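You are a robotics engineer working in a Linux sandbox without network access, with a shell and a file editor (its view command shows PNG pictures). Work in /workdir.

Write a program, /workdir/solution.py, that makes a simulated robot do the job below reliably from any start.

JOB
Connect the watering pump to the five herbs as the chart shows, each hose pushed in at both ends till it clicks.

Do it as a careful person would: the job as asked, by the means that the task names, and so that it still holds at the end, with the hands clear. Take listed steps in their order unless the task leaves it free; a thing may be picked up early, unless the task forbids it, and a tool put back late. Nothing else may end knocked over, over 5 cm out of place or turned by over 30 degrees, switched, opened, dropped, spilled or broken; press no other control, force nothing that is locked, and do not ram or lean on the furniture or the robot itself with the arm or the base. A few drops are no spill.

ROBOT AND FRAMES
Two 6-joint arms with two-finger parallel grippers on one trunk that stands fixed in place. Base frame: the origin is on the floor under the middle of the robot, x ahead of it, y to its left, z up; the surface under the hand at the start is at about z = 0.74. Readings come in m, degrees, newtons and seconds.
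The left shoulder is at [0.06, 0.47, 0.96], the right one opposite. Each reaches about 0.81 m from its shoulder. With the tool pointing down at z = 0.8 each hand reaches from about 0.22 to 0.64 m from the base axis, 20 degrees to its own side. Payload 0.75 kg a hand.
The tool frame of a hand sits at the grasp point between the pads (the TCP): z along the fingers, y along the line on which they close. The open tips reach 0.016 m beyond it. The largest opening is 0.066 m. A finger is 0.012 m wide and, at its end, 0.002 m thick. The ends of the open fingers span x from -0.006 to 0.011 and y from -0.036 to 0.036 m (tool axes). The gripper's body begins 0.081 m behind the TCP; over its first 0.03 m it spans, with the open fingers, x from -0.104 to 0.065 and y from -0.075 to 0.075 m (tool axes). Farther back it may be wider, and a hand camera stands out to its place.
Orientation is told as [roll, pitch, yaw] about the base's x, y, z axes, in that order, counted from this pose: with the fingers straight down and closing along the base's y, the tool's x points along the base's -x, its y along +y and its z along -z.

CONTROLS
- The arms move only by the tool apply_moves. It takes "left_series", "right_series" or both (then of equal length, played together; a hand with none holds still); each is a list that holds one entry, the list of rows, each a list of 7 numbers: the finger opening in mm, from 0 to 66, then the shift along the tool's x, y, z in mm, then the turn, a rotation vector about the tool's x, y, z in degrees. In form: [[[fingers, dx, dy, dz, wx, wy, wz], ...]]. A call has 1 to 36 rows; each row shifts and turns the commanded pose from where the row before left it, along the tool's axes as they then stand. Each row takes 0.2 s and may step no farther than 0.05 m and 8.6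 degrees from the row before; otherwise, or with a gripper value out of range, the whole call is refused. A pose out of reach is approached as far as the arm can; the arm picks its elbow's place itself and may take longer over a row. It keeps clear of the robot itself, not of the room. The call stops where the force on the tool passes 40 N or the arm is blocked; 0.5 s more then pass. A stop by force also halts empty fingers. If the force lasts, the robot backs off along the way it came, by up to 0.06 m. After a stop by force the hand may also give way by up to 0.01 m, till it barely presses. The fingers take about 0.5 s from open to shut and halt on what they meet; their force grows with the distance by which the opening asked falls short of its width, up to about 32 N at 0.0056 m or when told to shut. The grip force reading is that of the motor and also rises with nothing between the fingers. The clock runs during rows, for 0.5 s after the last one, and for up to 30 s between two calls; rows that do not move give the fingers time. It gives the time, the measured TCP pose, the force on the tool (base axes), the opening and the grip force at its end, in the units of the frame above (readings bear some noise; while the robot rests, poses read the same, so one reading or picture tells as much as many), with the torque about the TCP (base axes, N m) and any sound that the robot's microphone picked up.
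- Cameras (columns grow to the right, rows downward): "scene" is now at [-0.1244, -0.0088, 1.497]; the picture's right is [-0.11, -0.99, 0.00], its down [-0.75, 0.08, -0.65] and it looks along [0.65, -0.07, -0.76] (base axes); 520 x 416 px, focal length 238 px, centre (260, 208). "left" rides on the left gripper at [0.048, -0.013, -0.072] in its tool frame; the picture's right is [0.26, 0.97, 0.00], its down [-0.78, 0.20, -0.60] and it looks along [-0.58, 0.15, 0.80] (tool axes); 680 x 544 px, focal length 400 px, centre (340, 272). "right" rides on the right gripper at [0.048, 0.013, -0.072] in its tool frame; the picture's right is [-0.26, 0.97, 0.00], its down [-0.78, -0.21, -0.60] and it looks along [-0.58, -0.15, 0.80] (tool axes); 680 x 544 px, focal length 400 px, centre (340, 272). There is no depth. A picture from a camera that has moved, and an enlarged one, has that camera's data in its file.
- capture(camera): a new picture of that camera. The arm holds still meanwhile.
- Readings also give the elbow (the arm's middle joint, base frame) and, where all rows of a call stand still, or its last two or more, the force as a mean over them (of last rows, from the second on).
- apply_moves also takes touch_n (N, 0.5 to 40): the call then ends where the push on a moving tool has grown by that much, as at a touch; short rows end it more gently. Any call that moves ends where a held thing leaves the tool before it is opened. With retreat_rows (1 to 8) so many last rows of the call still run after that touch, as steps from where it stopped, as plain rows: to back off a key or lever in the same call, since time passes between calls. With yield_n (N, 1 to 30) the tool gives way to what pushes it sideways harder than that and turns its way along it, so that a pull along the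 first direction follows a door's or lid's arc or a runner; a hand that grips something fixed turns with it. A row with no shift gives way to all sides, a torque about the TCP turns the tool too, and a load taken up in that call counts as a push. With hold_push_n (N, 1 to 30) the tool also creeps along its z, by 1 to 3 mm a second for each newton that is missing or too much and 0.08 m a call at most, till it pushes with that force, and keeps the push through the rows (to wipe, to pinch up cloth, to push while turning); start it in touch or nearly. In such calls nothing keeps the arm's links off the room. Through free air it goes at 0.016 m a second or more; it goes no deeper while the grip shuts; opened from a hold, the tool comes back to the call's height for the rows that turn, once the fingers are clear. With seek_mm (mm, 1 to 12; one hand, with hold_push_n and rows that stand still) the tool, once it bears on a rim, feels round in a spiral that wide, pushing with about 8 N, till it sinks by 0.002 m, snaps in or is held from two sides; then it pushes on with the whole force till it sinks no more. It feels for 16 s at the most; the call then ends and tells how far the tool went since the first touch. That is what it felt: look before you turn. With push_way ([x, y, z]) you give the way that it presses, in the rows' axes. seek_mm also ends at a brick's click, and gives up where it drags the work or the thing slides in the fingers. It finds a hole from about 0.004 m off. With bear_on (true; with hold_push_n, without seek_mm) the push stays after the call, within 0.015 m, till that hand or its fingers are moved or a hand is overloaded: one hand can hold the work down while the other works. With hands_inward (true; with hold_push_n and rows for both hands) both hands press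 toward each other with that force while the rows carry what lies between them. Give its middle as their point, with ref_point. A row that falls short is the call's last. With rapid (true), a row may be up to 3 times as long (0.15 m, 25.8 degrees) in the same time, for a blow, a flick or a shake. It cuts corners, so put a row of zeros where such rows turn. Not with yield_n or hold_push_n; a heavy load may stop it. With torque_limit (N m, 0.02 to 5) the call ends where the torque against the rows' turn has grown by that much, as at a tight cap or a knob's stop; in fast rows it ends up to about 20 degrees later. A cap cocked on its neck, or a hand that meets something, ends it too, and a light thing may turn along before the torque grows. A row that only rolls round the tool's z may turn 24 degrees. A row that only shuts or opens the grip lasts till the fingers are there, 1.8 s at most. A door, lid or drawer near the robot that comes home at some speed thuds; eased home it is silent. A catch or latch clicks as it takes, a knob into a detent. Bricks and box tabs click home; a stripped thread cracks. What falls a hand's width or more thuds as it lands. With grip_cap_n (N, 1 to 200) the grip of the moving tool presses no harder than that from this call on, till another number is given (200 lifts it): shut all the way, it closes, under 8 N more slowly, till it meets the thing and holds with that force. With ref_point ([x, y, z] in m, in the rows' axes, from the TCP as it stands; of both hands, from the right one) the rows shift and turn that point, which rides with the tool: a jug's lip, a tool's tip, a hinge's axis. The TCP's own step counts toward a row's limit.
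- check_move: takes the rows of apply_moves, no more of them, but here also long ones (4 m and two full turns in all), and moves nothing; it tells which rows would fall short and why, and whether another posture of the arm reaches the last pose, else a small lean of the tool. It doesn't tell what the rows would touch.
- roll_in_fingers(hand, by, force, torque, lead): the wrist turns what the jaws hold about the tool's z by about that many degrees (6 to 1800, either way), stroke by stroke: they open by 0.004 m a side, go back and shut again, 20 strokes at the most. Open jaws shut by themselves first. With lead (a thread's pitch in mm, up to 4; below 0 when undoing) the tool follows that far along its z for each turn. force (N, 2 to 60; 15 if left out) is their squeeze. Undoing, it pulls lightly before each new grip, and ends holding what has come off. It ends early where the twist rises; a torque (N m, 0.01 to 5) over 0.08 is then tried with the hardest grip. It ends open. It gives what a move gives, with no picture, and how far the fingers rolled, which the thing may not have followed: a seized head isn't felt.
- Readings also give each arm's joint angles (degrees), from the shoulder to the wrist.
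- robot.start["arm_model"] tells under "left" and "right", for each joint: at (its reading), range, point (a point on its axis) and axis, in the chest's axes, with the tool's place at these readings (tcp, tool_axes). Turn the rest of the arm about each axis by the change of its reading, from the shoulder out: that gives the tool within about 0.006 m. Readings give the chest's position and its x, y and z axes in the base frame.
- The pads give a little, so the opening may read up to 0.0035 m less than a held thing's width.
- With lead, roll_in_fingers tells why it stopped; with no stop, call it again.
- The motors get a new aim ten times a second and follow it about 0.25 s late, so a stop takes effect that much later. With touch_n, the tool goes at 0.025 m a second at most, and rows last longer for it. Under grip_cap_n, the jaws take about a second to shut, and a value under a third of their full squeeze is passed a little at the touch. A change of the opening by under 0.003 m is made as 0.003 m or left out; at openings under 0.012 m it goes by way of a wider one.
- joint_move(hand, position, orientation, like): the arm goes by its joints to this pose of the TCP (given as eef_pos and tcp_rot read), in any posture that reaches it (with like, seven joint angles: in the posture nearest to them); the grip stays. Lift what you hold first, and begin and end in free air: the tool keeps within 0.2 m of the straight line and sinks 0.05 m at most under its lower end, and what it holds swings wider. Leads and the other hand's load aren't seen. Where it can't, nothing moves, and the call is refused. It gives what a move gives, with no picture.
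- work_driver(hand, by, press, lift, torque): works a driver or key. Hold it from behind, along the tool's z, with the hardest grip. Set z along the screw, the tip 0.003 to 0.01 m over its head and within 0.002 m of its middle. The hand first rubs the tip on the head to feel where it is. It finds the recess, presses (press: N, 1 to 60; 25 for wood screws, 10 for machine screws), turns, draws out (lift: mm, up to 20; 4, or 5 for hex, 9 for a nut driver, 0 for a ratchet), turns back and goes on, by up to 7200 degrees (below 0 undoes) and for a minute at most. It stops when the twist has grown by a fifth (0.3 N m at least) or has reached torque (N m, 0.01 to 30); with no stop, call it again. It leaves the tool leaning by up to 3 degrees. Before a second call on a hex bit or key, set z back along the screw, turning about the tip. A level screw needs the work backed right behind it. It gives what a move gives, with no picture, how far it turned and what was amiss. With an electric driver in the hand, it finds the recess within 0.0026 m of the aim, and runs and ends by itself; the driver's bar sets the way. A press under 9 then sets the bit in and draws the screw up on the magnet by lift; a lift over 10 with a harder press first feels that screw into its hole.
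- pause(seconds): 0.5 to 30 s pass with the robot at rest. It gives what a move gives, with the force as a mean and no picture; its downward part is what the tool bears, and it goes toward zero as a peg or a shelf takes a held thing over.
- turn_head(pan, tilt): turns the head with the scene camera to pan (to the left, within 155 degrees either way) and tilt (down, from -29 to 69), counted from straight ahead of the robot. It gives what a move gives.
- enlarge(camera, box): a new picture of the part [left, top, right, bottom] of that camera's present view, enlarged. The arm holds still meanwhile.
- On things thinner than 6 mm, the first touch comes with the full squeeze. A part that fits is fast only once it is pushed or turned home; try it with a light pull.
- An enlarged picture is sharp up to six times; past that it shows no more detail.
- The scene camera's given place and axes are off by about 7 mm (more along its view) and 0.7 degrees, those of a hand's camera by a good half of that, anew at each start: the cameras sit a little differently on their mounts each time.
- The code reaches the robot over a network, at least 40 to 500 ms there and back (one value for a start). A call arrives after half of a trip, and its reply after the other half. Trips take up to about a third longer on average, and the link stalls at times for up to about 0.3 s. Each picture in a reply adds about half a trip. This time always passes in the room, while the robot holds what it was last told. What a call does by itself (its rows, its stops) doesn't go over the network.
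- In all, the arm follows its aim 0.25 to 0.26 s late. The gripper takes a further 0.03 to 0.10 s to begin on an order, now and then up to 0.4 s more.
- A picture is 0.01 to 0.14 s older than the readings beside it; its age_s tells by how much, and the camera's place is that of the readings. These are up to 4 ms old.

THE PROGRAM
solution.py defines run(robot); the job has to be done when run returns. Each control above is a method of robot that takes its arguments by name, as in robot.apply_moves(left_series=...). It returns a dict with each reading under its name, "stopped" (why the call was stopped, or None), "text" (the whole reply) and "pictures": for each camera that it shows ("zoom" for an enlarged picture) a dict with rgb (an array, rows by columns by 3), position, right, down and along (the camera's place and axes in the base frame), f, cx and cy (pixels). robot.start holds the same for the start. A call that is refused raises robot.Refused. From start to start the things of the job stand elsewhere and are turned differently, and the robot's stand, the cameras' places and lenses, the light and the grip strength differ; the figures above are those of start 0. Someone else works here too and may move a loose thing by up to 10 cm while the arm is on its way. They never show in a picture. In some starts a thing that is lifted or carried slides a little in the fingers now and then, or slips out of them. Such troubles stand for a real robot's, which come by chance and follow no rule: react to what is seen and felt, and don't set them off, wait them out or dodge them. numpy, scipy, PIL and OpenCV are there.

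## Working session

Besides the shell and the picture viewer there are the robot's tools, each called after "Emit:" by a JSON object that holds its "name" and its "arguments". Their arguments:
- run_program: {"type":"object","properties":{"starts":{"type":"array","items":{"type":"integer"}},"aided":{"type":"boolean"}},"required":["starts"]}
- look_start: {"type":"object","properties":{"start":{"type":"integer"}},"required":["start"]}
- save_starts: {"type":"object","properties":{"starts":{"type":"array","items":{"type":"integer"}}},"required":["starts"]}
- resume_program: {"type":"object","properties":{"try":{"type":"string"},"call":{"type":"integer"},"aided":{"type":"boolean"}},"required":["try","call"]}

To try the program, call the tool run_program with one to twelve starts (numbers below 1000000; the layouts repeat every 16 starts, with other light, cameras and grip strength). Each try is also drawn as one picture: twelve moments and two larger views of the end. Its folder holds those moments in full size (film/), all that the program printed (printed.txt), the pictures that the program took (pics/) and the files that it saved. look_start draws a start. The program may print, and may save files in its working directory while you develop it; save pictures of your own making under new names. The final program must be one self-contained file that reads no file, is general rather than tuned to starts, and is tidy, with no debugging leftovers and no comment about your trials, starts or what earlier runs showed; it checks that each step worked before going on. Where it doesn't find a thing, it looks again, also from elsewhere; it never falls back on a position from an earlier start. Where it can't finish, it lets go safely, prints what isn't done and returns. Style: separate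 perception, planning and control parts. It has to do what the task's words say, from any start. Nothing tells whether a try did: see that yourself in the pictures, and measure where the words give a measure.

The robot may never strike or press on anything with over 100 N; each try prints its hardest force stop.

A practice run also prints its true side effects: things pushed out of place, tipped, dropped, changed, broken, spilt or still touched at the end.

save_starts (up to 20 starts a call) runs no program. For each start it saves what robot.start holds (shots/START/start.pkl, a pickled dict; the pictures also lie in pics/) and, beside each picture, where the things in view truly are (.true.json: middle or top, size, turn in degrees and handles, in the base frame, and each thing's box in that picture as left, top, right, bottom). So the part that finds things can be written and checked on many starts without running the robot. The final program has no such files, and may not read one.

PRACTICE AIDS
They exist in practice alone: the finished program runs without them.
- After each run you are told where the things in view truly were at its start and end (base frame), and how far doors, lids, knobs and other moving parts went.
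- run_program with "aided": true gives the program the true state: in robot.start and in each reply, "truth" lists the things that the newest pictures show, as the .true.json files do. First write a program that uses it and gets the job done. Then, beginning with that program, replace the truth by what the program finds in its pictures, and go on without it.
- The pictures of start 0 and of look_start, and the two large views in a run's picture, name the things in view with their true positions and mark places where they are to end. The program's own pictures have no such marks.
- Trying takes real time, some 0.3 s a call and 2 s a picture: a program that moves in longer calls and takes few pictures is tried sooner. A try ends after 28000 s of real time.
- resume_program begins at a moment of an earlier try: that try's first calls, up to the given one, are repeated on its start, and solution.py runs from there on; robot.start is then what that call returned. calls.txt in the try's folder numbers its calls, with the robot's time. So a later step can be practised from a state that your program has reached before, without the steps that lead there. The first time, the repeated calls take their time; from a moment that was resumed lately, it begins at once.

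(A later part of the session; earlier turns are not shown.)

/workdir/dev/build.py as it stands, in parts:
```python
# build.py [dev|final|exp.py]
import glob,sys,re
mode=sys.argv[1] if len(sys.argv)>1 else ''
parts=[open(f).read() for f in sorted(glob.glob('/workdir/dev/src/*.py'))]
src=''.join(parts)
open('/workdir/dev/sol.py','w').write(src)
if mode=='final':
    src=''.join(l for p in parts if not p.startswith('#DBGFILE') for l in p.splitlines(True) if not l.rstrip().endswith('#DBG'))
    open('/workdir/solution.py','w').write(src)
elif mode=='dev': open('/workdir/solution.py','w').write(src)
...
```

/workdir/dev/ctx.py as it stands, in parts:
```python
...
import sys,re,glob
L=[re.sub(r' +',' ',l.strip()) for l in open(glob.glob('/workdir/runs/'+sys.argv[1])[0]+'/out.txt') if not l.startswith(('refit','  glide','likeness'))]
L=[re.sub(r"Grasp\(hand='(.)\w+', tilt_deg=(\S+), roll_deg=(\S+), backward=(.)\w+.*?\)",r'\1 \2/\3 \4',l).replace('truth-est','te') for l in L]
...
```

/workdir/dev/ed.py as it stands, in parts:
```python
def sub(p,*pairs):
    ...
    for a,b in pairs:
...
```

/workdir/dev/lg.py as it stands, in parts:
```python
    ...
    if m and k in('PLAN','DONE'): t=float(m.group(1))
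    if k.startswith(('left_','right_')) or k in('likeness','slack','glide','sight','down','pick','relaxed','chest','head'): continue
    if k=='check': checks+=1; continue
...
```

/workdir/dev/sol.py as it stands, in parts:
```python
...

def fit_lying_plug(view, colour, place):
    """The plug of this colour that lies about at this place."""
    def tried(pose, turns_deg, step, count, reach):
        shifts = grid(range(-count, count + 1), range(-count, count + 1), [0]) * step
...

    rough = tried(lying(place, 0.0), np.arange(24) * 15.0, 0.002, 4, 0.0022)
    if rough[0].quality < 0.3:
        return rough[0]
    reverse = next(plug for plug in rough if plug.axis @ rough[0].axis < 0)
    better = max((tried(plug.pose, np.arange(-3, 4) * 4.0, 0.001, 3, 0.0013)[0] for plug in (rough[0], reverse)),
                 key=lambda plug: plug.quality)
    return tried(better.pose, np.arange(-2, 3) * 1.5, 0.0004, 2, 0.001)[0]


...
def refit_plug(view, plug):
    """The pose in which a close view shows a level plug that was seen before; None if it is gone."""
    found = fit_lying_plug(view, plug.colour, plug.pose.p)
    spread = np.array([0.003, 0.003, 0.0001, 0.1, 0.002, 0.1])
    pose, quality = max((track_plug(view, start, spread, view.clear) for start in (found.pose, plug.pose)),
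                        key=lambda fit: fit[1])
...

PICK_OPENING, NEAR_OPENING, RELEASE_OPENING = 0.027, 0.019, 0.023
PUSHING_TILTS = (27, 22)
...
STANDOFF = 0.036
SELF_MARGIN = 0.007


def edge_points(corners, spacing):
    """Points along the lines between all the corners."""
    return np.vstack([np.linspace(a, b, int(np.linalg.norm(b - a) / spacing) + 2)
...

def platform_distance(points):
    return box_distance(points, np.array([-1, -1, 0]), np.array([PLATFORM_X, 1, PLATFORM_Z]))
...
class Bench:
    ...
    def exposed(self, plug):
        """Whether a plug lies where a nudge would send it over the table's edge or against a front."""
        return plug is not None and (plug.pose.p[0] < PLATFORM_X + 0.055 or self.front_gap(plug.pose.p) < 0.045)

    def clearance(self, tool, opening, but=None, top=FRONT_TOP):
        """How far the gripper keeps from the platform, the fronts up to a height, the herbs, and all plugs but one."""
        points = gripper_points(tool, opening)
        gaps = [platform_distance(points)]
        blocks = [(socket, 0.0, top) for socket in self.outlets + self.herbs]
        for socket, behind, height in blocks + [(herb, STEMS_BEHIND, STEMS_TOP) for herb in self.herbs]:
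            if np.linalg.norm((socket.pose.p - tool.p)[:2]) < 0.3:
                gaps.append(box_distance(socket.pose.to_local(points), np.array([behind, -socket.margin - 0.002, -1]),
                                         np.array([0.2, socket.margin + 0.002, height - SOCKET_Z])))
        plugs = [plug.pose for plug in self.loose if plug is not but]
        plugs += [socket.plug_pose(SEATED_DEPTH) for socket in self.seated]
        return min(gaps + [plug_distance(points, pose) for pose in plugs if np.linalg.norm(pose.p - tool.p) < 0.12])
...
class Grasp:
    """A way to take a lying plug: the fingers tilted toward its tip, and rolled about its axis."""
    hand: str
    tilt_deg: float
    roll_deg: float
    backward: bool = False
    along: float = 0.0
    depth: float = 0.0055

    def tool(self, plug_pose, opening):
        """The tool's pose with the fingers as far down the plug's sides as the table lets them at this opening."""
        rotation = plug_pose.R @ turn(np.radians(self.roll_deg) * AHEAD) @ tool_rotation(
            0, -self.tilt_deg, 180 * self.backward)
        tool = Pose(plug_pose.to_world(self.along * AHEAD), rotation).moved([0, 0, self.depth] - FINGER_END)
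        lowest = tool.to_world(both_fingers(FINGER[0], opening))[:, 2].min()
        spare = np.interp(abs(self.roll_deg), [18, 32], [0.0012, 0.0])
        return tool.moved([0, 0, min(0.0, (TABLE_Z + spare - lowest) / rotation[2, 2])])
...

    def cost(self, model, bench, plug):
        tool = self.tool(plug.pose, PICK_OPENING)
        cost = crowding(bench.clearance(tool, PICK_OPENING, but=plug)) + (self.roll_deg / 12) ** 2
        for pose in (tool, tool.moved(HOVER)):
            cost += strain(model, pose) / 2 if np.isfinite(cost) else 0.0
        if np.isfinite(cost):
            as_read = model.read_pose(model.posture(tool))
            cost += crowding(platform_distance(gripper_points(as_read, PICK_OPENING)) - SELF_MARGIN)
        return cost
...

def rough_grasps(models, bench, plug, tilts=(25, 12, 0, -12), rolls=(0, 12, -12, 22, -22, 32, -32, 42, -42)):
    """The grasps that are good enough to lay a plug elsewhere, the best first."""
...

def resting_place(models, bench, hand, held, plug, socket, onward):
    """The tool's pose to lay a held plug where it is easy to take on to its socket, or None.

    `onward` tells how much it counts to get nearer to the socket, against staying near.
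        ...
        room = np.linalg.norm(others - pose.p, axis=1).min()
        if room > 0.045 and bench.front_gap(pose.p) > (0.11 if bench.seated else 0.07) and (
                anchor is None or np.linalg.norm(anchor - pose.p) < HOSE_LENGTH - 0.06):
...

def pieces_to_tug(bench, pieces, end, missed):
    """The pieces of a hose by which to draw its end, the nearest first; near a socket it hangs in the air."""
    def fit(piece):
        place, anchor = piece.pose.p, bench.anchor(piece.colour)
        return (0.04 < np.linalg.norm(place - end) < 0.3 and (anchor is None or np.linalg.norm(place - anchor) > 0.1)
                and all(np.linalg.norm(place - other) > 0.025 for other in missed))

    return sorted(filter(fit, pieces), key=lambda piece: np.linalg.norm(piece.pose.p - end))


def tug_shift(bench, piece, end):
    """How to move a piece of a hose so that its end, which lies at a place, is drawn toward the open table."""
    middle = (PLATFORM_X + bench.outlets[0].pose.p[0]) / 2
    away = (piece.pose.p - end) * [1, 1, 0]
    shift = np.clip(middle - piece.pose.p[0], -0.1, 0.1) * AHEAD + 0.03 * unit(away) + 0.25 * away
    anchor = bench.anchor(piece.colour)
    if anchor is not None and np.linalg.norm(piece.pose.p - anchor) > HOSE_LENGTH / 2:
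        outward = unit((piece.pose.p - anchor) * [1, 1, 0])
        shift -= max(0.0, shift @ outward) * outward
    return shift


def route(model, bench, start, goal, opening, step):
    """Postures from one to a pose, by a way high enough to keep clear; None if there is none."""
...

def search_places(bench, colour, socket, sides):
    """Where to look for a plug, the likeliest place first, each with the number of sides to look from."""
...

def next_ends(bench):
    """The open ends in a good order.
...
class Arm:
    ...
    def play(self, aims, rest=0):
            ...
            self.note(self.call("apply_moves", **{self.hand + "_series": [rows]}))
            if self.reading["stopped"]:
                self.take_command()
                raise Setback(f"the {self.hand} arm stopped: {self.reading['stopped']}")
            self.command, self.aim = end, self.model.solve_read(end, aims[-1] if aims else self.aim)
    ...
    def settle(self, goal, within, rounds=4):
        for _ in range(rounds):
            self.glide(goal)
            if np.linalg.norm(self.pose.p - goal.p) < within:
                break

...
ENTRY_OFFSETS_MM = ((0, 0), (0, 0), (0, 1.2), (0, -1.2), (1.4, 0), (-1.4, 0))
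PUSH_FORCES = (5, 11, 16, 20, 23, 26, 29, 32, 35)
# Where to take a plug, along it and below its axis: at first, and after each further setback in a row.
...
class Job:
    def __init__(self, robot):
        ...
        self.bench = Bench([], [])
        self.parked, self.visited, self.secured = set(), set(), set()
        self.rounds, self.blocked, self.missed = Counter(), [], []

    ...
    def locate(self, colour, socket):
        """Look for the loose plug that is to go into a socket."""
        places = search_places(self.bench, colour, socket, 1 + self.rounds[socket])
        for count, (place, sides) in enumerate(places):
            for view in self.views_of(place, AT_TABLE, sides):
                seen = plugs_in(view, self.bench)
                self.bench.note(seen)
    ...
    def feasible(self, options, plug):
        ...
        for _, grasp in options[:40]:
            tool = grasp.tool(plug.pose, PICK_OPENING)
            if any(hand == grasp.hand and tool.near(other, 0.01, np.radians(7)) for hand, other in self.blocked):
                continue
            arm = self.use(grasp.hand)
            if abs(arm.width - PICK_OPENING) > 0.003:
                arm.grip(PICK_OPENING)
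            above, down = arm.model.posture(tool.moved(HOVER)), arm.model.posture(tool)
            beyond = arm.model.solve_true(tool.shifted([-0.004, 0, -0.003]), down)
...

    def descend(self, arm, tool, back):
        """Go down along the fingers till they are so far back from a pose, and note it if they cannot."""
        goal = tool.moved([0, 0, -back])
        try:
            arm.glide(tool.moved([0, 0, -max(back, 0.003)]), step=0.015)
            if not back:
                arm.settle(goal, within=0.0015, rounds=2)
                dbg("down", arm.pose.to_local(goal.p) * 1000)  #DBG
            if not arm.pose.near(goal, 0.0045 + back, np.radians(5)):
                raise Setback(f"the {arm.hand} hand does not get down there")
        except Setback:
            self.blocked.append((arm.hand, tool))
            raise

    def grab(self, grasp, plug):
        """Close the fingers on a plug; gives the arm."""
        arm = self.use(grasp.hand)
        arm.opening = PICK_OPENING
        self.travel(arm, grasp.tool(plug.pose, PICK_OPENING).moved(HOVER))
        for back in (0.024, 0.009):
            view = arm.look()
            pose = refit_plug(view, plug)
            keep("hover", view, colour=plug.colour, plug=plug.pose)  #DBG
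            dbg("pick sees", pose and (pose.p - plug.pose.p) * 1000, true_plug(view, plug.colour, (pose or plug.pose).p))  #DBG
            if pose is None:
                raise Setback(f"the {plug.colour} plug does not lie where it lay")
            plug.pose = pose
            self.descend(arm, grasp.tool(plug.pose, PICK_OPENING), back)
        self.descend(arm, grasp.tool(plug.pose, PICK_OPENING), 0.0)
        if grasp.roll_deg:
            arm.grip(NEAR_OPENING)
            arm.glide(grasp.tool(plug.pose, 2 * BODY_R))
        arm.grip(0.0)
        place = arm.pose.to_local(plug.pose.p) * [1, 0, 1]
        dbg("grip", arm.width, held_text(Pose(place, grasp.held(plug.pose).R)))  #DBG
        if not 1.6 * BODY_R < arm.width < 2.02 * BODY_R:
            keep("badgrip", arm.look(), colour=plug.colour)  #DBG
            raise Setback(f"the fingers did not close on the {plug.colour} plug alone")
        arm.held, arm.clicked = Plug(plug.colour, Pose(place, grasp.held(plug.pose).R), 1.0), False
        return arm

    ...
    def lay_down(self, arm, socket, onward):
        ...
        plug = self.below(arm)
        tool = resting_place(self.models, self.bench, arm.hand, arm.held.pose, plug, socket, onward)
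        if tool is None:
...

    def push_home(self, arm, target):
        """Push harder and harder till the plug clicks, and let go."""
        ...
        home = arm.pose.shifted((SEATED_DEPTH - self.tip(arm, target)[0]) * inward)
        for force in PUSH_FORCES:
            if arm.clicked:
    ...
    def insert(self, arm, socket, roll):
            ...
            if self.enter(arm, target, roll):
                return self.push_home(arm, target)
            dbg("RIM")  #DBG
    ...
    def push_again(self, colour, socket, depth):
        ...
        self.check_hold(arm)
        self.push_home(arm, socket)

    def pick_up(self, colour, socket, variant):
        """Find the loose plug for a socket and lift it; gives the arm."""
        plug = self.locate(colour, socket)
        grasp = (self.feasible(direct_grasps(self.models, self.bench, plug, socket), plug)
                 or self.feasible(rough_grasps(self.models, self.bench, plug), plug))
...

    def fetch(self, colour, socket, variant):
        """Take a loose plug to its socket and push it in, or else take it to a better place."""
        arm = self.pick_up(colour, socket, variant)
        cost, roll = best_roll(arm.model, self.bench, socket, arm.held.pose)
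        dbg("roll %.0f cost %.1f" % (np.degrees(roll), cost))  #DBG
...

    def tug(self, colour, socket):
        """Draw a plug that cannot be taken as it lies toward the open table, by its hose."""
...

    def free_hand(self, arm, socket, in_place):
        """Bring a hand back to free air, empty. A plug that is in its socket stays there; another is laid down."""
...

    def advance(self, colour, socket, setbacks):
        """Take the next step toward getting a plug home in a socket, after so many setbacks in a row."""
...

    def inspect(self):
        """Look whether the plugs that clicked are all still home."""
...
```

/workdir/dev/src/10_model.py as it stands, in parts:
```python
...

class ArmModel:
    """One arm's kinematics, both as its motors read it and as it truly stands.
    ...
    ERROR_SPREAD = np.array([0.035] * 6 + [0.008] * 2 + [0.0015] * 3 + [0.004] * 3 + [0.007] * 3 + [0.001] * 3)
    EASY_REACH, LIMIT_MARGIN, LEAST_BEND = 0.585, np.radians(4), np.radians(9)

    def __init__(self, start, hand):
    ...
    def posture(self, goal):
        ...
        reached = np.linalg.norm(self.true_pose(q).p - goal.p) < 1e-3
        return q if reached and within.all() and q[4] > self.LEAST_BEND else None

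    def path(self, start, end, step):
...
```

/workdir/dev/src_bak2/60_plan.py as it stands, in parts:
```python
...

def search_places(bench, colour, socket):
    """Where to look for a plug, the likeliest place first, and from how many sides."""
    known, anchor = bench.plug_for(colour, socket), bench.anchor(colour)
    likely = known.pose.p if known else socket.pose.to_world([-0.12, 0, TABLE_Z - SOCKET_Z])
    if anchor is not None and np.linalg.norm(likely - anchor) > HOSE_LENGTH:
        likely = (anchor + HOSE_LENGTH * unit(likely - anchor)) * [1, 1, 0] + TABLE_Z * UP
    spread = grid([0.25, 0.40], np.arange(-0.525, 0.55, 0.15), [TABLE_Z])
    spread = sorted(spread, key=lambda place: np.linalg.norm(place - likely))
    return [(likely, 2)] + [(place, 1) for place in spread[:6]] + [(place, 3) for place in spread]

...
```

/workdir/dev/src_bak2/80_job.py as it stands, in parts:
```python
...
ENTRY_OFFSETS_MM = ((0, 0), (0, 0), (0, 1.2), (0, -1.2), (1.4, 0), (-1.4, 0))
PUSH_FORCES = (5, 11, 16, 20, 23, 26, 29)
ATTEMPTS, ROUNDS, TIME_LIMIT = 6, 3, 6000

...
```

View /workdir/dev/m.png

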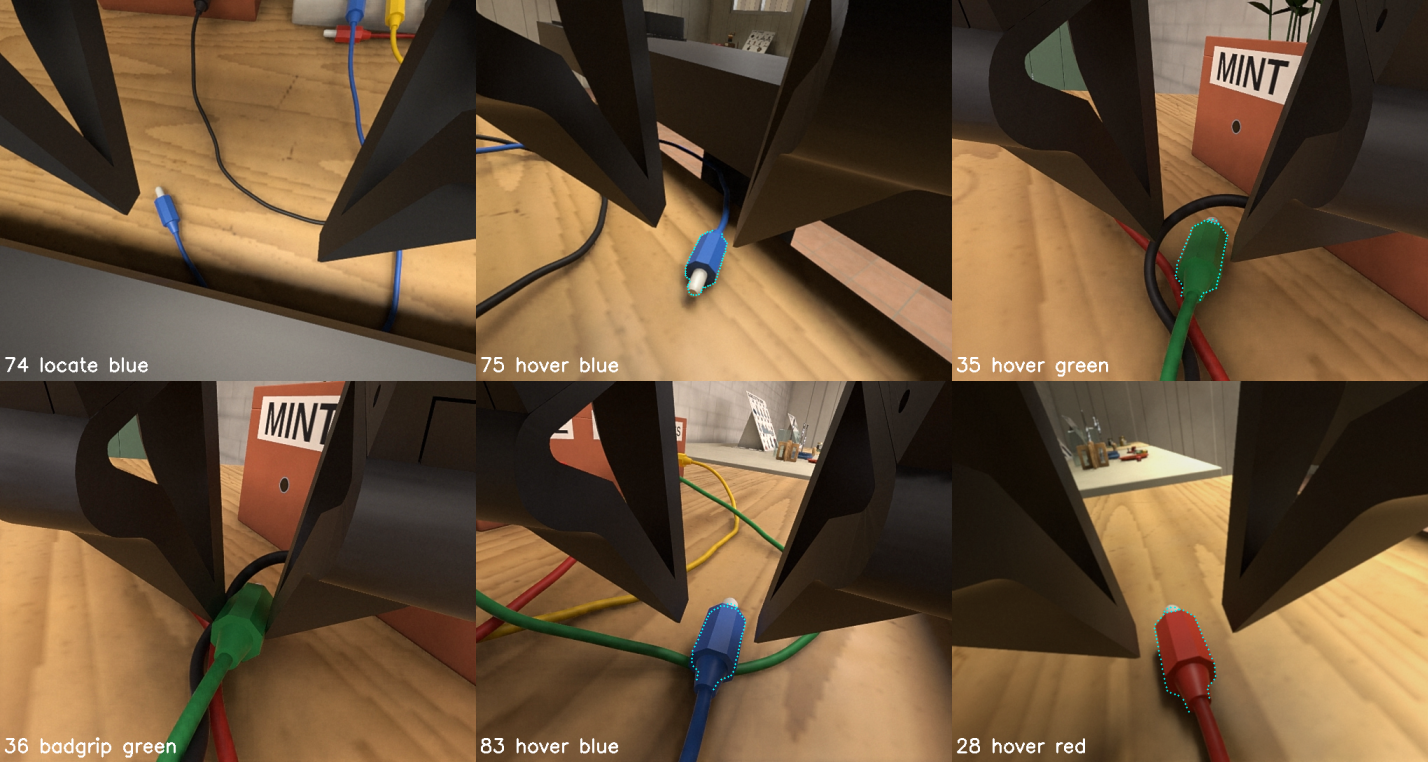

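```bash
cd /workdir/dev; python - <<'E'
from ed import *
sub('50_plugs.py',
('''    found = fit_lying_plug(view, plug.colour, plug.pose.p)
    spread = np.array([0.003, 0.003, 0.0001, 0.1, 0.002, 0.1])
''','''    found = fit_lying_plug(view, plug.colour, plug.pose.p, plug.axis)
    spread = np.array([0.003, 0.003, 0.0001, 0.1, 0.002, 0.1])
'''),
('''def fit_lying_plug(view, colour, place):
    """The plug of this colour that lies about at this place."""
''','''def fit_lying_plug(view, colour, place, axis=None):
    """The plug of this colour that lies about at this place, and about along an axis if that is known."""
'''),
('''    rough = tried(lying(place, 0.0), np.arange(24) * 15.0, 0.002, 4, 0.0022)
    if rough[0].quality < 0.3:
        return rough[0]
    reverse = next(plug for plug in rough if plug.axis @ rough[0].axis < 0)
    better = max((tried(plug.pose, np.arange(-3, 4) * 4.0, 0.001, 3, 0.0013)[0] for plug in (rough[0], reverse)),
''','''    turns_deg = np.arange(0, 360, 15) if axis is None else np.degrees(yaw_of(axis)) + np.arange(-30, 31, 15)
    rough = tried(lying(place, 0.0), turns_deg, 0.002, 4, 0.0022)
    if rough[0].quality < 0.3:
        return rough[0]
    reverse = [plug for plug in rough if plug.axis @ rough[0].axis < 0]
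    better = max((tried(plug.pose, np.arange(-3, 4) * 4.0, 0.001, 3, 0.0013)[0] for plug in rough[:1] + reverse[:1]),
'''))
sub('10_model.py',
('''    EASY_REACH, LIMIT_MARGIN, LEAST_BEND = 0.585, np.radians(4), np.radians(9)
''','''    EASY_REACH, LIMIT_MARGIN, LEAST_BEND, MOST_TWIST = 0.585, np.radians(4), np.radians(9), np.radians(168)
'''),
('''        return q if reached and within.all() and q[4] > self.LEAST_BEND else None
''','''        return q if reached and within.all() and q[4] > self.LEAST_BEND and abs(twist(q)) < self.MOST_TWIST else None
'''),
('''class ArmModel:''','''def twist(q):
    """How far the wrist's two rolling joints together turn the hand."""
    return q[3] + q[5]


class ArmModel:'''))
sub('60_plan.py',
('''SELF_MARGIN = 0.007
''','''SELF_MARGIN = 0.007
# A seated hose stands out stiffly from its socket and overhangs this much of the table.
OVERHANG_LENGTH, OVERHANG_HALF_WIDTH = 0.11, 0.05
HOSE_ROOT = np.linspace([-0.036, 0, 0], [-0.075, 0, -0.006], 9)
'''),
('''def platform_distance(points):''','''def fingers_distance(points, opening):
    """How far points, in the tool's axes, keep from the fingers and the room between them."""
    x, y, z = points.T
    back, front, side = (np.interp(z, FINGER[::-1, 0, 2], FINGER[::-1, *at]) for at in ((0, 0), (1, 0), (2, 1)))
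    return float(np.max([back - x, x - front, np.abs(y) - side - opening / 2, z - FINGER_END[2]], axis=0).min())


def platform_distance(points):'''.replace("FINGER[::-1, *at]","FINGER[::-1, corner, axis]").replace("for at in ((0, 0), (1, 0), (2, 1)))","\n                         for corner, axis in ((0, 0), (1, 0), (2, 1)))").replace(") \n",")\n")),
('''        return plug is not None and (plug.pose.p[0] < PLATFORM_X + 0.055 or self.front_gap(plug.pose.p) < 0.045)
''','''        return plug is not None and (plug.pose.p[0] < PLATFORM_X + 0.055 or self.front_gap(plug.pose.p) < 0.045)

    def in_the_way(self, plug, colour, socket):
        """Whether joining a hose to a socket would make another plug hard to take."""
        if plug is None or plug is self.plug_for(colour, socket):
            return False
        ahead, aside, _ = socket.pose.to_local(plug.pose.p)
        overhung = ahead > -OVERHANG_LENGTH and abs(aside) < OVERHANG_HALF_WIDTH
        return overhung or (plug.colour == colour and self.exposed(plug))
'''),
('''        plugs = [plug.pose for plug in self.loose if plug is not but]
''','''        gaps += [fingers_distance(tool.to_local(socket.pose.to_world(HOSE_ROOT)), opening) - HOSE_R
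                 for socket in self.seated if np.linalg.norm(socket.pose.p - tool.p) < 0.15]
        plugs = [plug.pose for plug in self.loose if plug is not but]
'''),
('''    def cost(self, model, bench, plug):
        tool = self.tool(plug.pose, PICK_OPENING)
        cost = crowding(bench.clearance(tool, PICK_OPENING, but=plug)) + (self.roll_deg / 12) ** 2
''','''    def cost(self, model, bench, plug):
        tool = self.tool(plug.pose)
        cost = crowding(bench.clearance(tool, self.opening, but=plug)) + (self.roll_deg / 12) ** 2
'''),
('''gripper_points(as_read, PICK_OPENING)''','''gripper_points(as_read, self.opening)'''),
('''    """A way to take a lying plug: the fingers tilted toward its tip, and rolled about its axis."""
    hand: str
    tilt_deg: float
    roll_deg: float
    backward: bool = False
    along: float = 0.0
    depth: float = 0.0055

    def tool(self, plug_pose, opening):
        """The tool's pose with the fingers as far down the plug's sides as the table lets them at this opening."""
        rotation = plug_pose.R @ turn(np.radians(self.roll_deg) * AHEAD) @ tool_rotation(
            0, -self.tilt_deg, 180 * self.backward)
        tool = Pose(plug_pose.to_world(self.along * AHEAD), rotation).moved([0, 0, self.depth] - FINGER_END)
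        lowest = tool.to_world(both_fingers(FINGER[0], opening))[:, 2].min()
''','''    """A way to take a lying plug: the hand tilted toward its tip, turned about the upright, and rolled about its axis."""
    hand: str
    tilt_deg: float
    roll_deg: float
    yaw_deg: float = 0.0
    along: float = 0.0
    depth: float = 0.0055
    opening: float = PICK_OPENING

    def tool(self, plug_pose, opening=None):
        """The tool's pose with the fingers as far down the plug's sides as the table lets them at an opening."""
        rotation = plug_pose.R @ turn(np.radians(self.roll_deg) * AHEAD) @ tool_rotation(0, -self.tilt_deg, self.yaw_deg)
        tool = Pose(plug_pose.to_world(self.along * AHEAD), rotation).moved([0, 0, self.depth] - FINGER_END)
        lowest = tool.to_world(both_fingers(FINGER[0], opening or self.opening))[:, 2].min()
'''))
cut('60_plan.py','def rough_grasps(','def resting_place(','''def ranked(models, bench, plug, grasps):
    """Those of the grasps that can work, each with its cost, the best first."""
    options = [(grasp.cost(models[grasp.hand], bench, plug) + grasp.yaw_deg / 180, grasp) for grasp in grasps]
    return sorted((option for option in options if np.isfinite(option[0])), key=lambda option: option[0])


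def rough_grasps(models, bench, plug):
    """The grasps that are good enough to lay a plug elsewhere."""
    ways = itertools.product(HANDS, (25, 12, 0, -12), (0, 12, -12, 22, -22, 32, -32), (0, 180))
    return ranked(models, bench, plug, itertools.starmap(Grasp, ways))


def lengthwise_grasps(models, bench, plug):
    """The grasps that take a plug's body by its two ends, above its tip and its hose; they need no room beside it."""
    ways = itertools.product(HANDS, (12, 22, 30), (0,), (90, -90))
    return ranked(models, bench, plug, (Grasp(*way, depth=-TIP_R, opening=LENGTHWISE_OPENING) for way in ways))


def hose_grasps(models, bench, piece):
    ways = itertools.product(HANDS, (12,), (0, 12, -12, 22, -22), (0, 180))
    return ranked(models, bench, piece, (Grasp(*way, depth=BODY_R, opening=NEAR_OPENING) for way in ways))[:3]


''')
sub('60_plan.py',
("PICK_OPENING, NEAR_OPENING, RELEASE_OPENING = 0.027, 0.019, 0.023","PICK_OPENING, NEAR_OPENING, RELEASE_OPENING, LENGTHWISE_OPENING = 0.027, 0.019, 0.023, 0.036"),
('''def resting_place(models, bench, hand, held, plug, socket, onward):
    """The tool's pose to lay a held plug where it is easy to take on to its socket, or None.
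''','''def resting_place(models, bench, hand, q, held, plug, socket, onward):
    """The tool's pose to lay a held plug, from a posture, where it is easy to take on to its socket; or None.
'''),
('''bench.front_gap(pose.p) > (0.11 if bench.seated else 0.07) and (''','''bench.front_gap(pose.p) > OVERHANG_LENGTH + 0.005 and ('''),
('''        if np.isfinite(cost):
            retakes''','''        if np.isfinite(cost) and abs(twist(models[hand].posture(tool)) - twist(q)) < np.pi:
            retakes'''))
cut('60_plan.py','def pieces_to_tug(','def route(','''def pieces_to_tug(bench, pieces, end, missed):
    """The pieces of a hose by which to draw its end, the nearest first; near a socket it hangs in the air."""
    def fit(piece):
        place, anchor = piece.pose.p, bench.anchor(piece.colour)
        return (0.04 < np.linalg.norm(place - end) < 0.4 and (anchor is None or np.linalg.norm(place - anchor) > 0.08)
                and all(np.linalg.norm(place - other) > 0.025 for other in missed))

    return sorted(filter(fit, pieces), key=lambda piece: np.linalg.norm(piece.pose.p - end))


def tug_shift(bench, piece, end):
    """How to move a piece of a hose so that its end, which lies at a place, is drawn toward the open table."""
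    place, anchor = piece.pose.p, bench.anchor(piece.colour)
    middle, away = (PLATFORM_X + bench.outlets[0].pose.p[0]) / 2, (place - end) * [1, 1, 0]
    goal = place + np.clip(middle - place[0], -0.1, 0.1) * AHEAD + min(0.1, 0.3 * np.linalg.norm(away)) * unit(away)
    if anchor is not None:
        reach = min(np.linalg.norm(place - anchor) + 0.04, HOSE_LENGTH - 0.05)
        goal -= max(0.0, np.linalg.norm(goal - anchor) - reach) * unit((goal - anchor) * [1, 1, 0])
    goal[0] = np.clip(goal[0], PLATFORM_X + 0.09, 2 * middle - PLATFORM_X - 0.08)
    return goal - place


''')
cut('60_plan.py','def search_places(','def next_ends(','''def search_places(bench, colour, socket):
    """Where to look for a plug, the likeliest place first."""
    likely, anchor = likely_place(bench, colour, socket), bench.anchor(colour)
    spread = grid([0.25, bench.outlets[0].pose.p[0] - 0.07], np.arange(-0.525, 0.55, 0.15), [TABLE_Z])
    spread = [place for place in spread if anchor is None or np.linalg.norm(place - anchor) < HOSE_LENGTH + 0.1]
    return [likely] + sorted(spread, key=lambda place: np.linalg.norm(place - likely))


''')
sub('80_job.py',
('''        places = search_places(self.bench, colour, socket, 1 + self.rounds[socket])
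        for count, (place, sides) in enumerate(places):
            for view in self.views_of(place, AT_TABLE, sides):
''','''        for count, place in enumerate(search_places(self.bench, colour, socket)):
            for view in self.views_of(place, AT_TABLE, 1 + self.rounds[socket] if count else 3):
'''),
('''            tool = grasp.tool(plug.pose, PICK_OPENING)
            if any(hand''','''            tool = grasp.tool(plug.pose)
            if any(hand'''),
('''            if abs(arm.width - PICK_OPENING) > 0.003:
                arm.grip(PICK_OPENING)
''','''            if abs(arm.width - grasp.opening) > 0.003:
                arm.grip(grasp.opening)
'''),
("self.parked, self.visited, self.secured = set(), set(), set()","self.parked, self.visited, self.put_by = set(), set(), set()"),
("PUSH_FORCES = (5, 11, 16, 20, 23, 26, 29, 32, 35)","PUSH_FORCES = (5, 11, 16, 20, 23, 26, 29)\nSECOND_PUSH_FORCES = PUSH_FORCES + (32, 35)"),
("    def push_home(self, arm, target):","    def push_home(self, arm, target, forces):"),
("for force in PUSH_FORCES:","for force in forces:"),
("return self.push_home(arm, target)","return self.push_home(arm, target, PUSH_FORCES)"),
("        self.push_home(arm, socket)\n","        self.push_home(arm, socket, SECOND_PUSH_FORCES)\n"),
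("resting_place(self.models, self.bench, arm.hand, arm.held.pose,","resting_place(self.models, self.bench, arm.hand, arm.q, arm.held.pose,"))
cut('80_job.py','    def descend(','        if grasp.roll_deg:','''    def descend(self, arm, tool, back):
        """Go down along the fingers till they are so far back from a pose, and note it if they cannot."""
        goal = tool.moved([0, 0, -back])
        try:
            arm.glide(tool.moved([0, 0, -max(back, 0.003)]), step=0.015)
            if not back:
                arm.settle(goal, within=0.0018, rounds=3)
                dbg("down", arm.pose.to_local(goal.p) * 1000)  #DBG
            if np.abs(arm.pose.to_local(goal.p)).max() > 0.0045 + back:
                raise Setback(f"the {arm.hand} hand does not get down there")
        except Setback:
            self.blocked.append((arm.hand, tool))
            raise

    def hover(self, grasp, plug):
        """Bring a hand over a plug, ready for a grasp; gives the arm."""
        arm = self.use(grasp.hand)
        arm.opening = grasp.opening
        self.travel(arm, grasp.tool(plug.pose).moved(HOVER))
        return arm

    def straddle(self, grasp, plug):
        """Lower the open fingers round a plug, looking at it on the way; gives the arm."""
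        arm = self.hover(grasp, plug)
        for back in (0.024, 0.009):
            view = arm.look()
            pose = refit_plug(view, plug)
            keep("hover", view, colour=plug.colour, plug=plug.pose)  #DBG
            dbg("pick sees", pose and (pose.p - plug.pose.p) * 1000, true_plug(view, plug.colour, (pose or plug.pose).p))  #DBG
            if pose is None:
                raise Setback(f"the {plug.colour} plug does not lie where it lay")
            plug.pose = pose
            self.descend(arm, grasp.tool(plug.pose), back)
        self.descend(arm, grasp.tool(plug.pose), 0.0)
        return arm

    def grab(self, grasp, plug):
        """Close the fingers on a plug; gives the arm."""
        arm = self.straddle(grasp, plug)
''')
cut('80_job.py','    def pick_up(','        grasp = (self.feasible(direct','''    def pick_up(self, plug, socket, variant):
        """Lift the loose plug that is to go into a socket; gives the arm."""
        colour = plug.colour
''')
cut('80_job.py','    def fetch(','        cost, roll = best_roll(','''    def fetch(self, colour, socket, variant):
        """Take a loose plug to its socket and push it in, or else take it to a better place."""
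        arm = self.pick_up(self.locate(colour, socket), socket, variant)
''')
cut('80_job.py','    def tug(','    def free_hand(','''    def drag(self, arm, shift, lift):
        """Move what the fingers have pinched across the table, and let go."""
        start = arm.pose
        arm.glide(start.shifted(lift * UP), step=0.01)
        arm.glide(start.shifted(shift + lift * UP), step=0.012)
        arm.glide(start.shifted(shift + 0.004 * UP))
        self.release(arm, arm.width + 0.012)

    def drag_plug(self, grasp, plug):
        arm = self.straddle(grasp, plug)
        arm.grip(0.0)
        dbg("lengthwise", arm.width)  #DBG
        if not 1.5 * BODY_HALF < arm.width < 2.2 * BODY_HALF:
            self.blocked.append((arm.hand, grasp.tool(plug.pose)))
            raise Setback(f"the fingers did not close on the ends of the {plug.colour} plug")
        shift = tug_shift(self.bench, plug, plug.pose.to_world(TIP_END * AHEAD))
        self.drag(arm, shift, 0.004)
        plug.pose = plug.pose.shifted(shift)

    def drag_hose(self, grasp, piece, end):
        arm = self.hover(grasp, piece)
        for back in (0.024, 0.009, 0.0):
            self.descend(arm, grasp.tool(piece.pose), back)
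        arm.grip(4 * HOSE_R)
        arm.glide(grasp.tool(piece.pose, 2 * HOSE_R))
        arm.grip(0.0)
        dbg("pinch", arm.width)  #DBG
        if not 0.5 * HOSE_R < arm.width < 2.6 * HOSE_R:
            self.missed.append(piece.pose.p)
            raise Setback(f"the fingers did not close on the {piece.colour} hose alone")
        self.drag(arm, tug_shift(self.bench, piece, end), 0.015)

    def draw_out(self, colour, socket):
        """Draw a plug that cannot be taken as it lies toward the open table: by its two ends, or else by its hose."""
        plug, end = self.bench.plug_for(colour, socket), likely_place(self.bench, colour, socket)
        grasp = self.feasible(lengthwise_grasps(self.models, self.bench, plug), plug) if self.bench.exposed(plug) else None
        if grasp is not None and plug not in self.dragged:
            dbg("DRAG", colour, end * 1000, grasp, self.time)  #DBG
            self.dragged.append(plug)
            return self.drag_plug(grasp, plug)
        for place in search_places(self.bench, colour, socket)[:9]:
            for view in self.views_of(place, AT_TABLE, 2):
                keep("tug", view, colour=colour)  #DBG
                for piece in pieces_to_tug(self.bench, hose_pieces(view, colour, self.bench.floor), end, self.missed):
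                    grasp = self.feasible(hose_grasps(self.models, self.bench, piece), piece)
                    if grasp is not None:
                        dbg("TUG", colour, end * 1000, piece.pose.p * 1000, tug_shift(self.bench, piece, end) * 1000, grasp, self.time)  #DBG
                        return self.drag_hose(grasp, piece, end)
        raise Setback(f"the {colour} hose cannot be reached")

''')
sub('80_job.py',("self.rounds, self.blocked, self.missed = Counter(), [], []","self.rounds, self.blocked, self.missed, self.dragged = Counter(), [], [], []"))
cut('80_job.py','    def advance(','    def inspect(','''    def plug_in(self, colour, socket, variant):
        """Take the next step toward getting a plug home in a socket."""
        depth = self.depth_in(colour, socket, []) if socket in self.visited else None
        if depth is not None:
            return self.push_again(colour, socket, depth)
        self.visited.discard(socket)
        self.fetch(colour, socket, variant)

    def put_aside(self, wanted, colour, socket, variant):
        """Lay the plug for a socket on the open table if it is in the way of an end that is wanted first."""
        plug = self.locate(colour, socket)
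        if self.bench.in_the_way(plug, *wanted):
            self.lay_down(self.pick_up(plug, socket, variant), socket, onward=0.0)
        self.put_by.add(socket)

    def persist(self, step, colour, socket, done):
        """Repeat a step with the plug for a socket till it is done; if the plug cannot be taken, draw it out."""
        setbacks = 0
        for _ in range(STEPS_IN_A_ROUND):
            for arm in self.arms.values():
                arm.clicked = False
            try:
                if setbacks < len(GRIP_VARIANTS):
                    step(colour, socket, setbacks)
                else:
                    self.draw_out(colour, socket)
                setbacks = 0
            except Setback as setback:
                print(f"Setback: {setback}.")
                dbg("SETBACK", setback)  #DBG
                self.recover(socket)
                setbacks = len(GRIP_VARIANTS) if isinstance(setback, Impasse) else (setbacks + 1) % (len(GRIP_VARIANTS) + 1)
            if done():
                return True
        return False

    def make_room(self, *wanted):
        """Put aside the plugs that would be hard to take once a hose is joined to a socket."""
        for view in self.views_of(wanted[1].pose.to_world([-0.07, 0, TABLE_Z - SOCKET_Z]), AT_TABLE):
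            self.bench.note(plugs_in(view, self.bench))
        for colour, socket in self.bench.open_ends():
            if socket not in self.put_by and self.bench.in_the_way(self.bench.plug_for(colour, socket), *wanted):
                dbg("ASIDE", colour, self.bench.plug_for(colour, socket).pose.p * 1000)  #DBG
                self.persist(partial(self.put_aside, wanted), colour, socket, lambda: socket in self.put_by)
                self.put_by.add(socket)

    def connect(self, colour, socket):
        """Try for a while to get a plug of this colour home in a socket."""
        self.make_room(colour, socket)
        if self.persist(self.plug_in, colour, socket,
                        lambda: socket in self.visited and any(arm.clicked for arm in self.arms.values())):
            self.bench.seated[socket] = colour
            dbg("DONE", colour, "t", self.time)  #DBG
        else:
            self.rounds[socket] += 1

''')
sub('70_control.py',('''            self.glide(goal)
            if np.linalg''','''            self.glide(goal)
            dbg("  settle", self.pose.to_local(goal.p) * 1000)  #DBG
            if np.linalg'''),
('''            if self.reading["stopped"]:
''','''            if self.reading["stopped"]:
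                dbg("STOP", self.hand, self.pose.p * 1000, self.reading[self.hand + "_wrist_force"], self.width)  #DBG
'''))
E
python build.py; grep -n "PICK_OPENING\|backward" sol.py | cut -c1-140; sed -i "s/backward=(.)\\\\w+/yaw_deg=([-0-9]+)/" lg.py ctx.py; sed -i "s/'relaxed',/'relaxed','refit','settle',/" lg.py; sed -i "s/'refit','  glide'/'refit','  settle','  glide'/" ctx.py; grep -n yaw_deg lg.py ctx.py | cut -c1-120
```

```text
1021:PICK_OPENING, NEAR_OPENING, RELEASE_OPENING, LENGTHWISE_OPENING = 0.027, 0.019, 0.023, 0.036
1176:    opening: float = PICK_OPENING
1287:        cost += strain(models[hand], tool) + crowding(bench.clearance(tool, PICK_OPENING, but=plug))
1798:        self.release(arm, PICK_OPENING)
lg.py:22:        if g!='None': g=re.sub(r"Grasp\(hand='(.)\w+', tilt_deg=(\S+), roll_deg=(\S+), yaw_deg=([-0-9]+).*",r'\
ctx.py:4:L=[re.sub(r"Grasp\(hand='(.)\w+', tilt_deg=(\S+), roll_deg=(\S+), yaw_deg=([-0-9]+).*?\)",r'\1 \2/\3 \4',l).rep
```

```bash
cd /workdir/dev; python - <<'E'
from ed import *
sub('60_plan.py',("+ grasp.yaw_deg / 180, grasp)","+ abs(grasp.yaw_deg) / 180, grasp)"))
sub('80_job.py',("self.rounds, self.blocked, self.missed, self.dragged = Counter(), [], [], []","self.rounds, self.draws, self.blocked, self.missed = Counter(), Counter(), [], []"),
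('''        """Draw a plug that cannot be taken as it lies toward the open table: by its two ends, or else by its hose."""
''','''        """Draw a plug that cannot be taken as it lies toward the open table, by its two ends and by its hose in turn."""
'''),
('''        grasp = self.feasible(lengthwise_grasps(self.models, self.bench, plug), plug) if self.bench.exposed(plug) else None
        if grasp is not None and plug not in self.dragged:
            dbg("DRAG", colour, end * 1000, grasp, self.time)  #DBG
            self.dragged.append(plug)
            return self.drag_plug(grasp, plug)
''','''        self.draws[socket] += 1
        if self.draws[socket] % 2 and self.bench.exposed(plug):
            grasp = self.feasible(lengthwise_grasps(self.models, self.bench, plug), plug)
            if grasp is not None:
                dbg("DRAG", colour, end * 1000, grasp, self.time)  #DBG
                return self.drag_plug(grasp, plug)
'''))
E
cat > exp_len.py <<'E'


def run(robot):
    job = Job(robot)
    job.study_chart(job.survey())
    for colour, socket in next_ends(job.bench):
        if not job.bench.exposed(job.bench.plug_for(colour, socket)):
            continue
        for _ in range(1):
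            try:
                job.locate(colour, socket)
                job.draw_out(colour, socket)
                job.locate(colour, socket)
            except Setback as setback:
                dbg("SETBACK", setback)
                job.recover(socket)
    dbg("END", job.time)
E
python build.py exp_len.py; cat > t41.py <<'E'
from vw import *
sol.dbg=lambda *a: None
import random
n=bad=0
for d in sorted(glob.glob('/workdir/runs/030_start1[24]')):
    st,K=kept(d.split('/')[-1])
    for e in K.values():
        if e['kind']!='hover': continue
        v=view_of(st,e); P=Plug(e['colour'],Pose(*e['plug']),1); r=refit_plug(v,P); n+=1
        if r is None or np.linalg.norm(r.p-P.pose.p)>0.002: print(d[-7:],e['n'],None if r is None else ((r.p-P.pose.p)*1000).round(1))
print(n)
E
python t41.py
```

```text
start14 31 [ 4.1 -1.7  0. ]
start14 32 [ 1.8 -1.   0. ]
60
```

Emit:
{"name": "run_program", "arguments": {"starts": [12,15,13,10], "aided": true}}

```text
start 12: the program ran to its end; ended at 183 s after 117 calls; force stops 0; side effects: none; picture: runs/031_start12/film.png
truly, at the start (base frame, m): red hose middle [0.452, -0.023, 0.743]; red plug middle [0.449, 0.256, 0.748], turned 18.0 degrees; red plug middle [0.453, -0.301, 0.748], turned 33.0 degrees; blue hose middle [0.245, -0.17, 0.743]; blue plug middle [0.237, 0.109, 0.748], turned 17.0 degrees; blue plug middle [0.254, -0.448, 0.748], turned 35.0 degrees; yellow hose middle [0.266, 0.052, 0.743]; yellow plug middle [0.217, 0.327, 0.748], turned 26.0 degrees; yellow plug middle [0.314, -0.222, 0.748], turned 33.0 degrees; black hose middle [0.364, 0.018, 0.744]; black plug middle [0.319, 0.293, 0.748], turned 22.0 degrees; black plug middle [0.416, -0.255, 0.748], turned -80.0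 degrees; green hose middle [0.397, -0.151, 0.744]; green plug middle [0.427, 0.114, 0.748], turned -31.0 degrees; green plug middle [0.319, -0.414, 0.748], turned 19.0 degrees
truly, at the end (base frame, m): red hose middle [0.396, -0.016, 0.743]; red plug middle [0.349, 0.252, 0.748], turned 17.0 degrees; red plug middle [0.354, -0.285, 0.748], turned -16.0 degrees; blue hose middle [0.245, -0.17, 0.743]; blue plug middle [0.237, 0.109, 0.748], turned 17.0 degrees; blue plug middle [0.254, -0.448, 0.748], turned 35.0 degrees; yellow hose middle [0.297, 0.046, 0.743]; yellow plug middle [0.322, 0.321, 0.748], turned -3.0 degrees; yellow plug middle [0.315, -0.228, 0.748], turned 10.0 degrees; black hose middle [0.355, 0.016, 0.744]; black plug middle [0.335, 0.293, 0.748], turned 13.0 degrees; black plug middle [0.343, -0.258, 0.748], turned -104.0 degrees; green hose middle [0.366, -0.151, 0.743]; green plug middle [0.381, 0.118, 0.748], turned 16.0 degrees; green plug middle [0.314, -0.42, 0.748], turned 1.0 degrees

start 15: the program ran to its end; ended at 241 s after 162 calls; force stops 0; side effects: none; picture: runs/031_start15/film.png
truly, at the start (base frame, m): red hose middle [0.446, 0.029, 0.743]; red plug middle [0.455, 0.307, 0.748], turned 37.0 degrees; red plug middle [0.452, -0.25, 0.748], turned 58.0 degrees; blue hose middle [0.282, 0.055, 0.743]; blue plug middle [0.337, 0.328, 0.748], turned 2.0 degrees; yellow hose middle [0.373, -0.065, 0.743]; yellow plug middle [0.322, 0.205, 0.751], turned 169.0 degrees; yellow plug middle [0.436, -0.33, 0.748], turned 7.0 degrees; black hose middle [0.396, -0.098, 0.744]; black plug middle [0.417, 0.179, 0.748], turned 111.0 degrees; black plug middle [0.375, -0.375, 0.748], turned -2.0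 degrees; green hose middle [0.222, -0.062, 0.743]; green plug middle [0.199, 0.216, 0.748], turned 22.0 degrees
truly, at the end (base frame, m): red hose middle [0.393, 0.029, 0.745]; red plug middle [0.357, 0.3, 0.748], turned 15.0 degrees; red plug middle [0.347, -0.241, 0.749], turned -107.0 degrees; blue hose middle [0.31, 0.059, 0.743]; blue plug middle [0.338, 0.334, 0.748], turned -13.0 degrees; blue plug middle [0.33, -0.217, 0.748], turned 7.0 degrees; yellow hose middle [0.361, -0.068, 0.743]; yellow plug middle [0.322, 0.205, 0.751], turned 169.0 degrees; yellow plug middle [0.362, -0.338, 0.748], turned -16.0 degrees; black hose middle [0.379, -0.099, 0.744]; black plug middle [0.378, 0.176, 0.748], turned 11.0 degrees; black plug middle [0.326, -0.371, 0.748], turned -13.0 degrees; green hose middle [0.258, -0.065, 0.743]; green plug middle [0.295, 0.21, 0.748], turned -3.0 degrees

start 13: the program ran to its end; ended at 170 s after 98 calls; force stops 0; side effects: none; picture: runs/031_start13/film.png
truly, at the start (base frame, m): red hose middle [0.327, -0.022, 0.743]; red plug middle [0.28, 0.252, 0.748], turned 38.0 degrees; red plug middle [0.371, -0.298, 0.748], turned 44.0 degrees; blue plug middle [0.197, 0.09, 0.748], turned 16.0 degrees; yellow hose middle [0.292, -0.219, 0.744]; yellow plug middle [0.223, 0.039, 0.748], turned -48.0 degrees; yellow plug middle [0.288, -0.495, 0.748], turned 42.0 degrees; black hose middle [0.404, -0.161, 0.743]; black plug middle [0.428, 0.116, 0.748], turned 14.0 degrees; black plug middle [0.379, -0.439, 0.748], turned 11.0 degrees; green hose middle [0.301, -0.064, 0.744]; green plug middle [0.391, 0.196, 0.748], turned 140.0 degrees; green plug middle [0.269, -0.331, 0.748], turned 34.0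 degrees
truly, at the end (base frame, m): red hose middle [0.328, -0.022, 0.743]; red plug middle [0.281, 0.252, 0.748], turned 9.0 degrees; red plug middle [0.371, -0.298, 0.748], turned 10.0 degrees; blue hose middle [0.266, -0.19, 0.743]; blue plug middle [0.295, 0.083, 0.748], turned -9.0 degrees; blue plug middle [0.311, -0.458, 0.748], turned -71.0 degrees; yellow hose middle [0.319, -0.225, 0.745]; yellow plug middle [0.307, 0.038, 0.749], turned -20.0 degrees; yellow plug middle [0.288, -0.499, 0.748], turned -1.0 degrees; black hose middle [0.404, -0.161, 0.743]; black plug middle [0.428, 0.116, 0.748], turned 14.0 degrees; black plug middle [0.379, -0.439, 0.748], turned 11.0 degrees; green hose middle [0.304, -0.064, 0.744]; green plug middle [0.391, 0.196, 0.748], turned -15.0 degrees; green plug middle [0.287, -0.33, 0.748], turned 20.0 degrees

start 10: the program ran to its end; ended at 157 s after 98 calls; force stops 0; side effects: none; picture: runs/031_start10/film.png
truly, at the start (base frame, m): red hose middle [0.396, 0.093, 0.743]; red plug middle [0.342, 0.363, 0.748], turned 28.0 degrees; red plug middle [0.455, -0.175, 0.748], turned 14.0 degrees; blue hose middle [0.313, -0.111, 0.743]; blue plug middle [0.277, 0.162, 0.748], turned 48.0 degrees; blue plug middle [0.311, -0.389, 0.748], turned 39.0 degrees; yellow hose middle [0.406, -0.154, 0.744]; yellow plug middle [0.461, 0.117, 0.748], turned -11.0 degrees; yellow plug middle [0.36, -0.427, 0.748], turned 52.0 degrees; black hose middle [0.35, 0.017, 0.743]; black plug middle [0.31, 0.293, 0.748], turned 43.0 degrees; black plug middle [0.397, -0.257, 0.748], turned -74.0 degrees; green hose middle [0.256, -0.047, 0.743]; green plug middle [0.253, 0.231, 0.748], turned 19.0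 degrees; green plug middle [0.259, -0.326, 0.748], turned 17.0 degrees
truly, at the end (base frame, m): red hose middle [0.365, 0.105, 0.743]; red plug middle [0.337, 0.381, 0.748], turned 13.0 degrees; red plug middle [0.371, -0.173, 0.749], turned 4.0 degrees; blue hose middle [0.313, -0.111, 0.743]; blue plug middle [0.277, 0.162, 0.748], turned 18.0 degrees; blue plug middle [0.311, -0.389, 0.748], turned -2.0 degrees; yellow hose middle [0.359, -0.167, 0.743]; yellow plug middle [0.354, 0.111, 0.748], turned -5.0 degrees; yellow plug middle [0.361, -0.445, 0.748], turned -2.0 degrees; black hose middle [0.335, 0.016, 0.743]; black plug middle [0.31, 0.293, 0.748], turned 9.0 degrees; black plug middle [0.375, -0.259, 0.748], turned 16.0 degrees; green hose middle [0.256, -0.047, 0.743]; green plug middle [0.253, 0.231, 0.748], turned 19.0 degrees; green plug middle [0.259, -0.326, 0.748], turned 17.0 degrees
```

```bash
cd /workdir/dev; for s in 10 12 13 15; do echo $s; python ctx.py 031_start$s "^DRAG|^TUG|^down|^lengthwise|SETBACK|STOP|pinch" 0 0 | grep -v '^--' | cut -c1-110; grep ^locate /workdir/runs/031_start$s/out.txt | sed -E "s/ +/ /g" | python -c "
import sys,re
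for l in sys.stdin:
    c=l.split()[1][:3]; print('   L',c,re.findall(r\"\('%s', (\d+, -?\d+)\"%c,l),end='')
print()"; done
```

```text
10
DRAG red [ 454.6 -170. 748. ] r 30/0 90 103.8
down [ 0.3 -0.4 0.2]
lengthwise 0.0249
DRAG yellow [455. 114. 748.] l 30/0 -90 134.9
down [ 0.7 0.8 -0.3]
lengthwise 0.0249
   L red ['454, -169']   L red ['361, -160']   L yel ['455, 113']   L yel ['350, 112']
12
DRAG red [446.6 255.4 748. ] l 30/0 -90 98.1
down [0.4 0.4 0.8]
lengthwise 0.0247
DRAG red [ 451.4 -287.6 748. ] r 30/0 90 126.4
down [ 0.7 -0.5 -0.1]
lengthwise 0.0251
DRAG yellow [214. 326. 748.] l 12/0 90 155.5
down [0.4 0.2 0.7]
lengthwise 0.0251
   L red ['446, 255']   L red ['345, 251']   L red ['451, -287']   L red ['352, -282']   L yel ['214, 326']   L yel ['319, 320']
13
TUG blue [ 202. -468. 748.] [ 202. -420. 748.] [100. 14.4 0. ] r 12/22 180 103.4
down [-0.3 -0.4 0.6]
pinch 0.0029
DRAG blue [199. 84.6 748. ] l 22/0 90 139.3
down [ 0.3 -0.3 0.7]
lengthwise 0.0248
   L blu ['202, -468']   L blu ['304, -455']   L blu ['199, 84']   L blu ['296, 78']
15
DRAG red [450.6 303.4 748. ] l 30/0 -90 98.1
down [ 1.1 -0.9 -0.4]
lengthwise 0.0247
DRAG red [ 448. -249. 748.] r 30/0 90 127.0
down [ 0.5 -1.5 0.3]
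lengthwise 0.0251
DRAG yellow [ 433.6 -333. 748. ] r 30/0 90 152.2
down [ 0.8 -0.1 0.8]
lengthwise 0.0251
DRAG blue [ 220. -218.6 748. ] r 12/0 -90 178.8
down [-0.4 1.3 1. ]
lengthwise 0.0247
DRAG green [195. 211.2 748. ] l 22/0 90 213.2
down [ 1.1 -1. 0.8]
lengthwise 0.0251
   L red ['450, 303']   L red ['354, 295']   L red ['448, -249']   L red ['349, -243']   L yel ['433, -332']   L yel ['359, -339']   L blu ['220, -218']   L blu ['325, -216']   L gre ['195, 211']   L gre ['291, 206']
```

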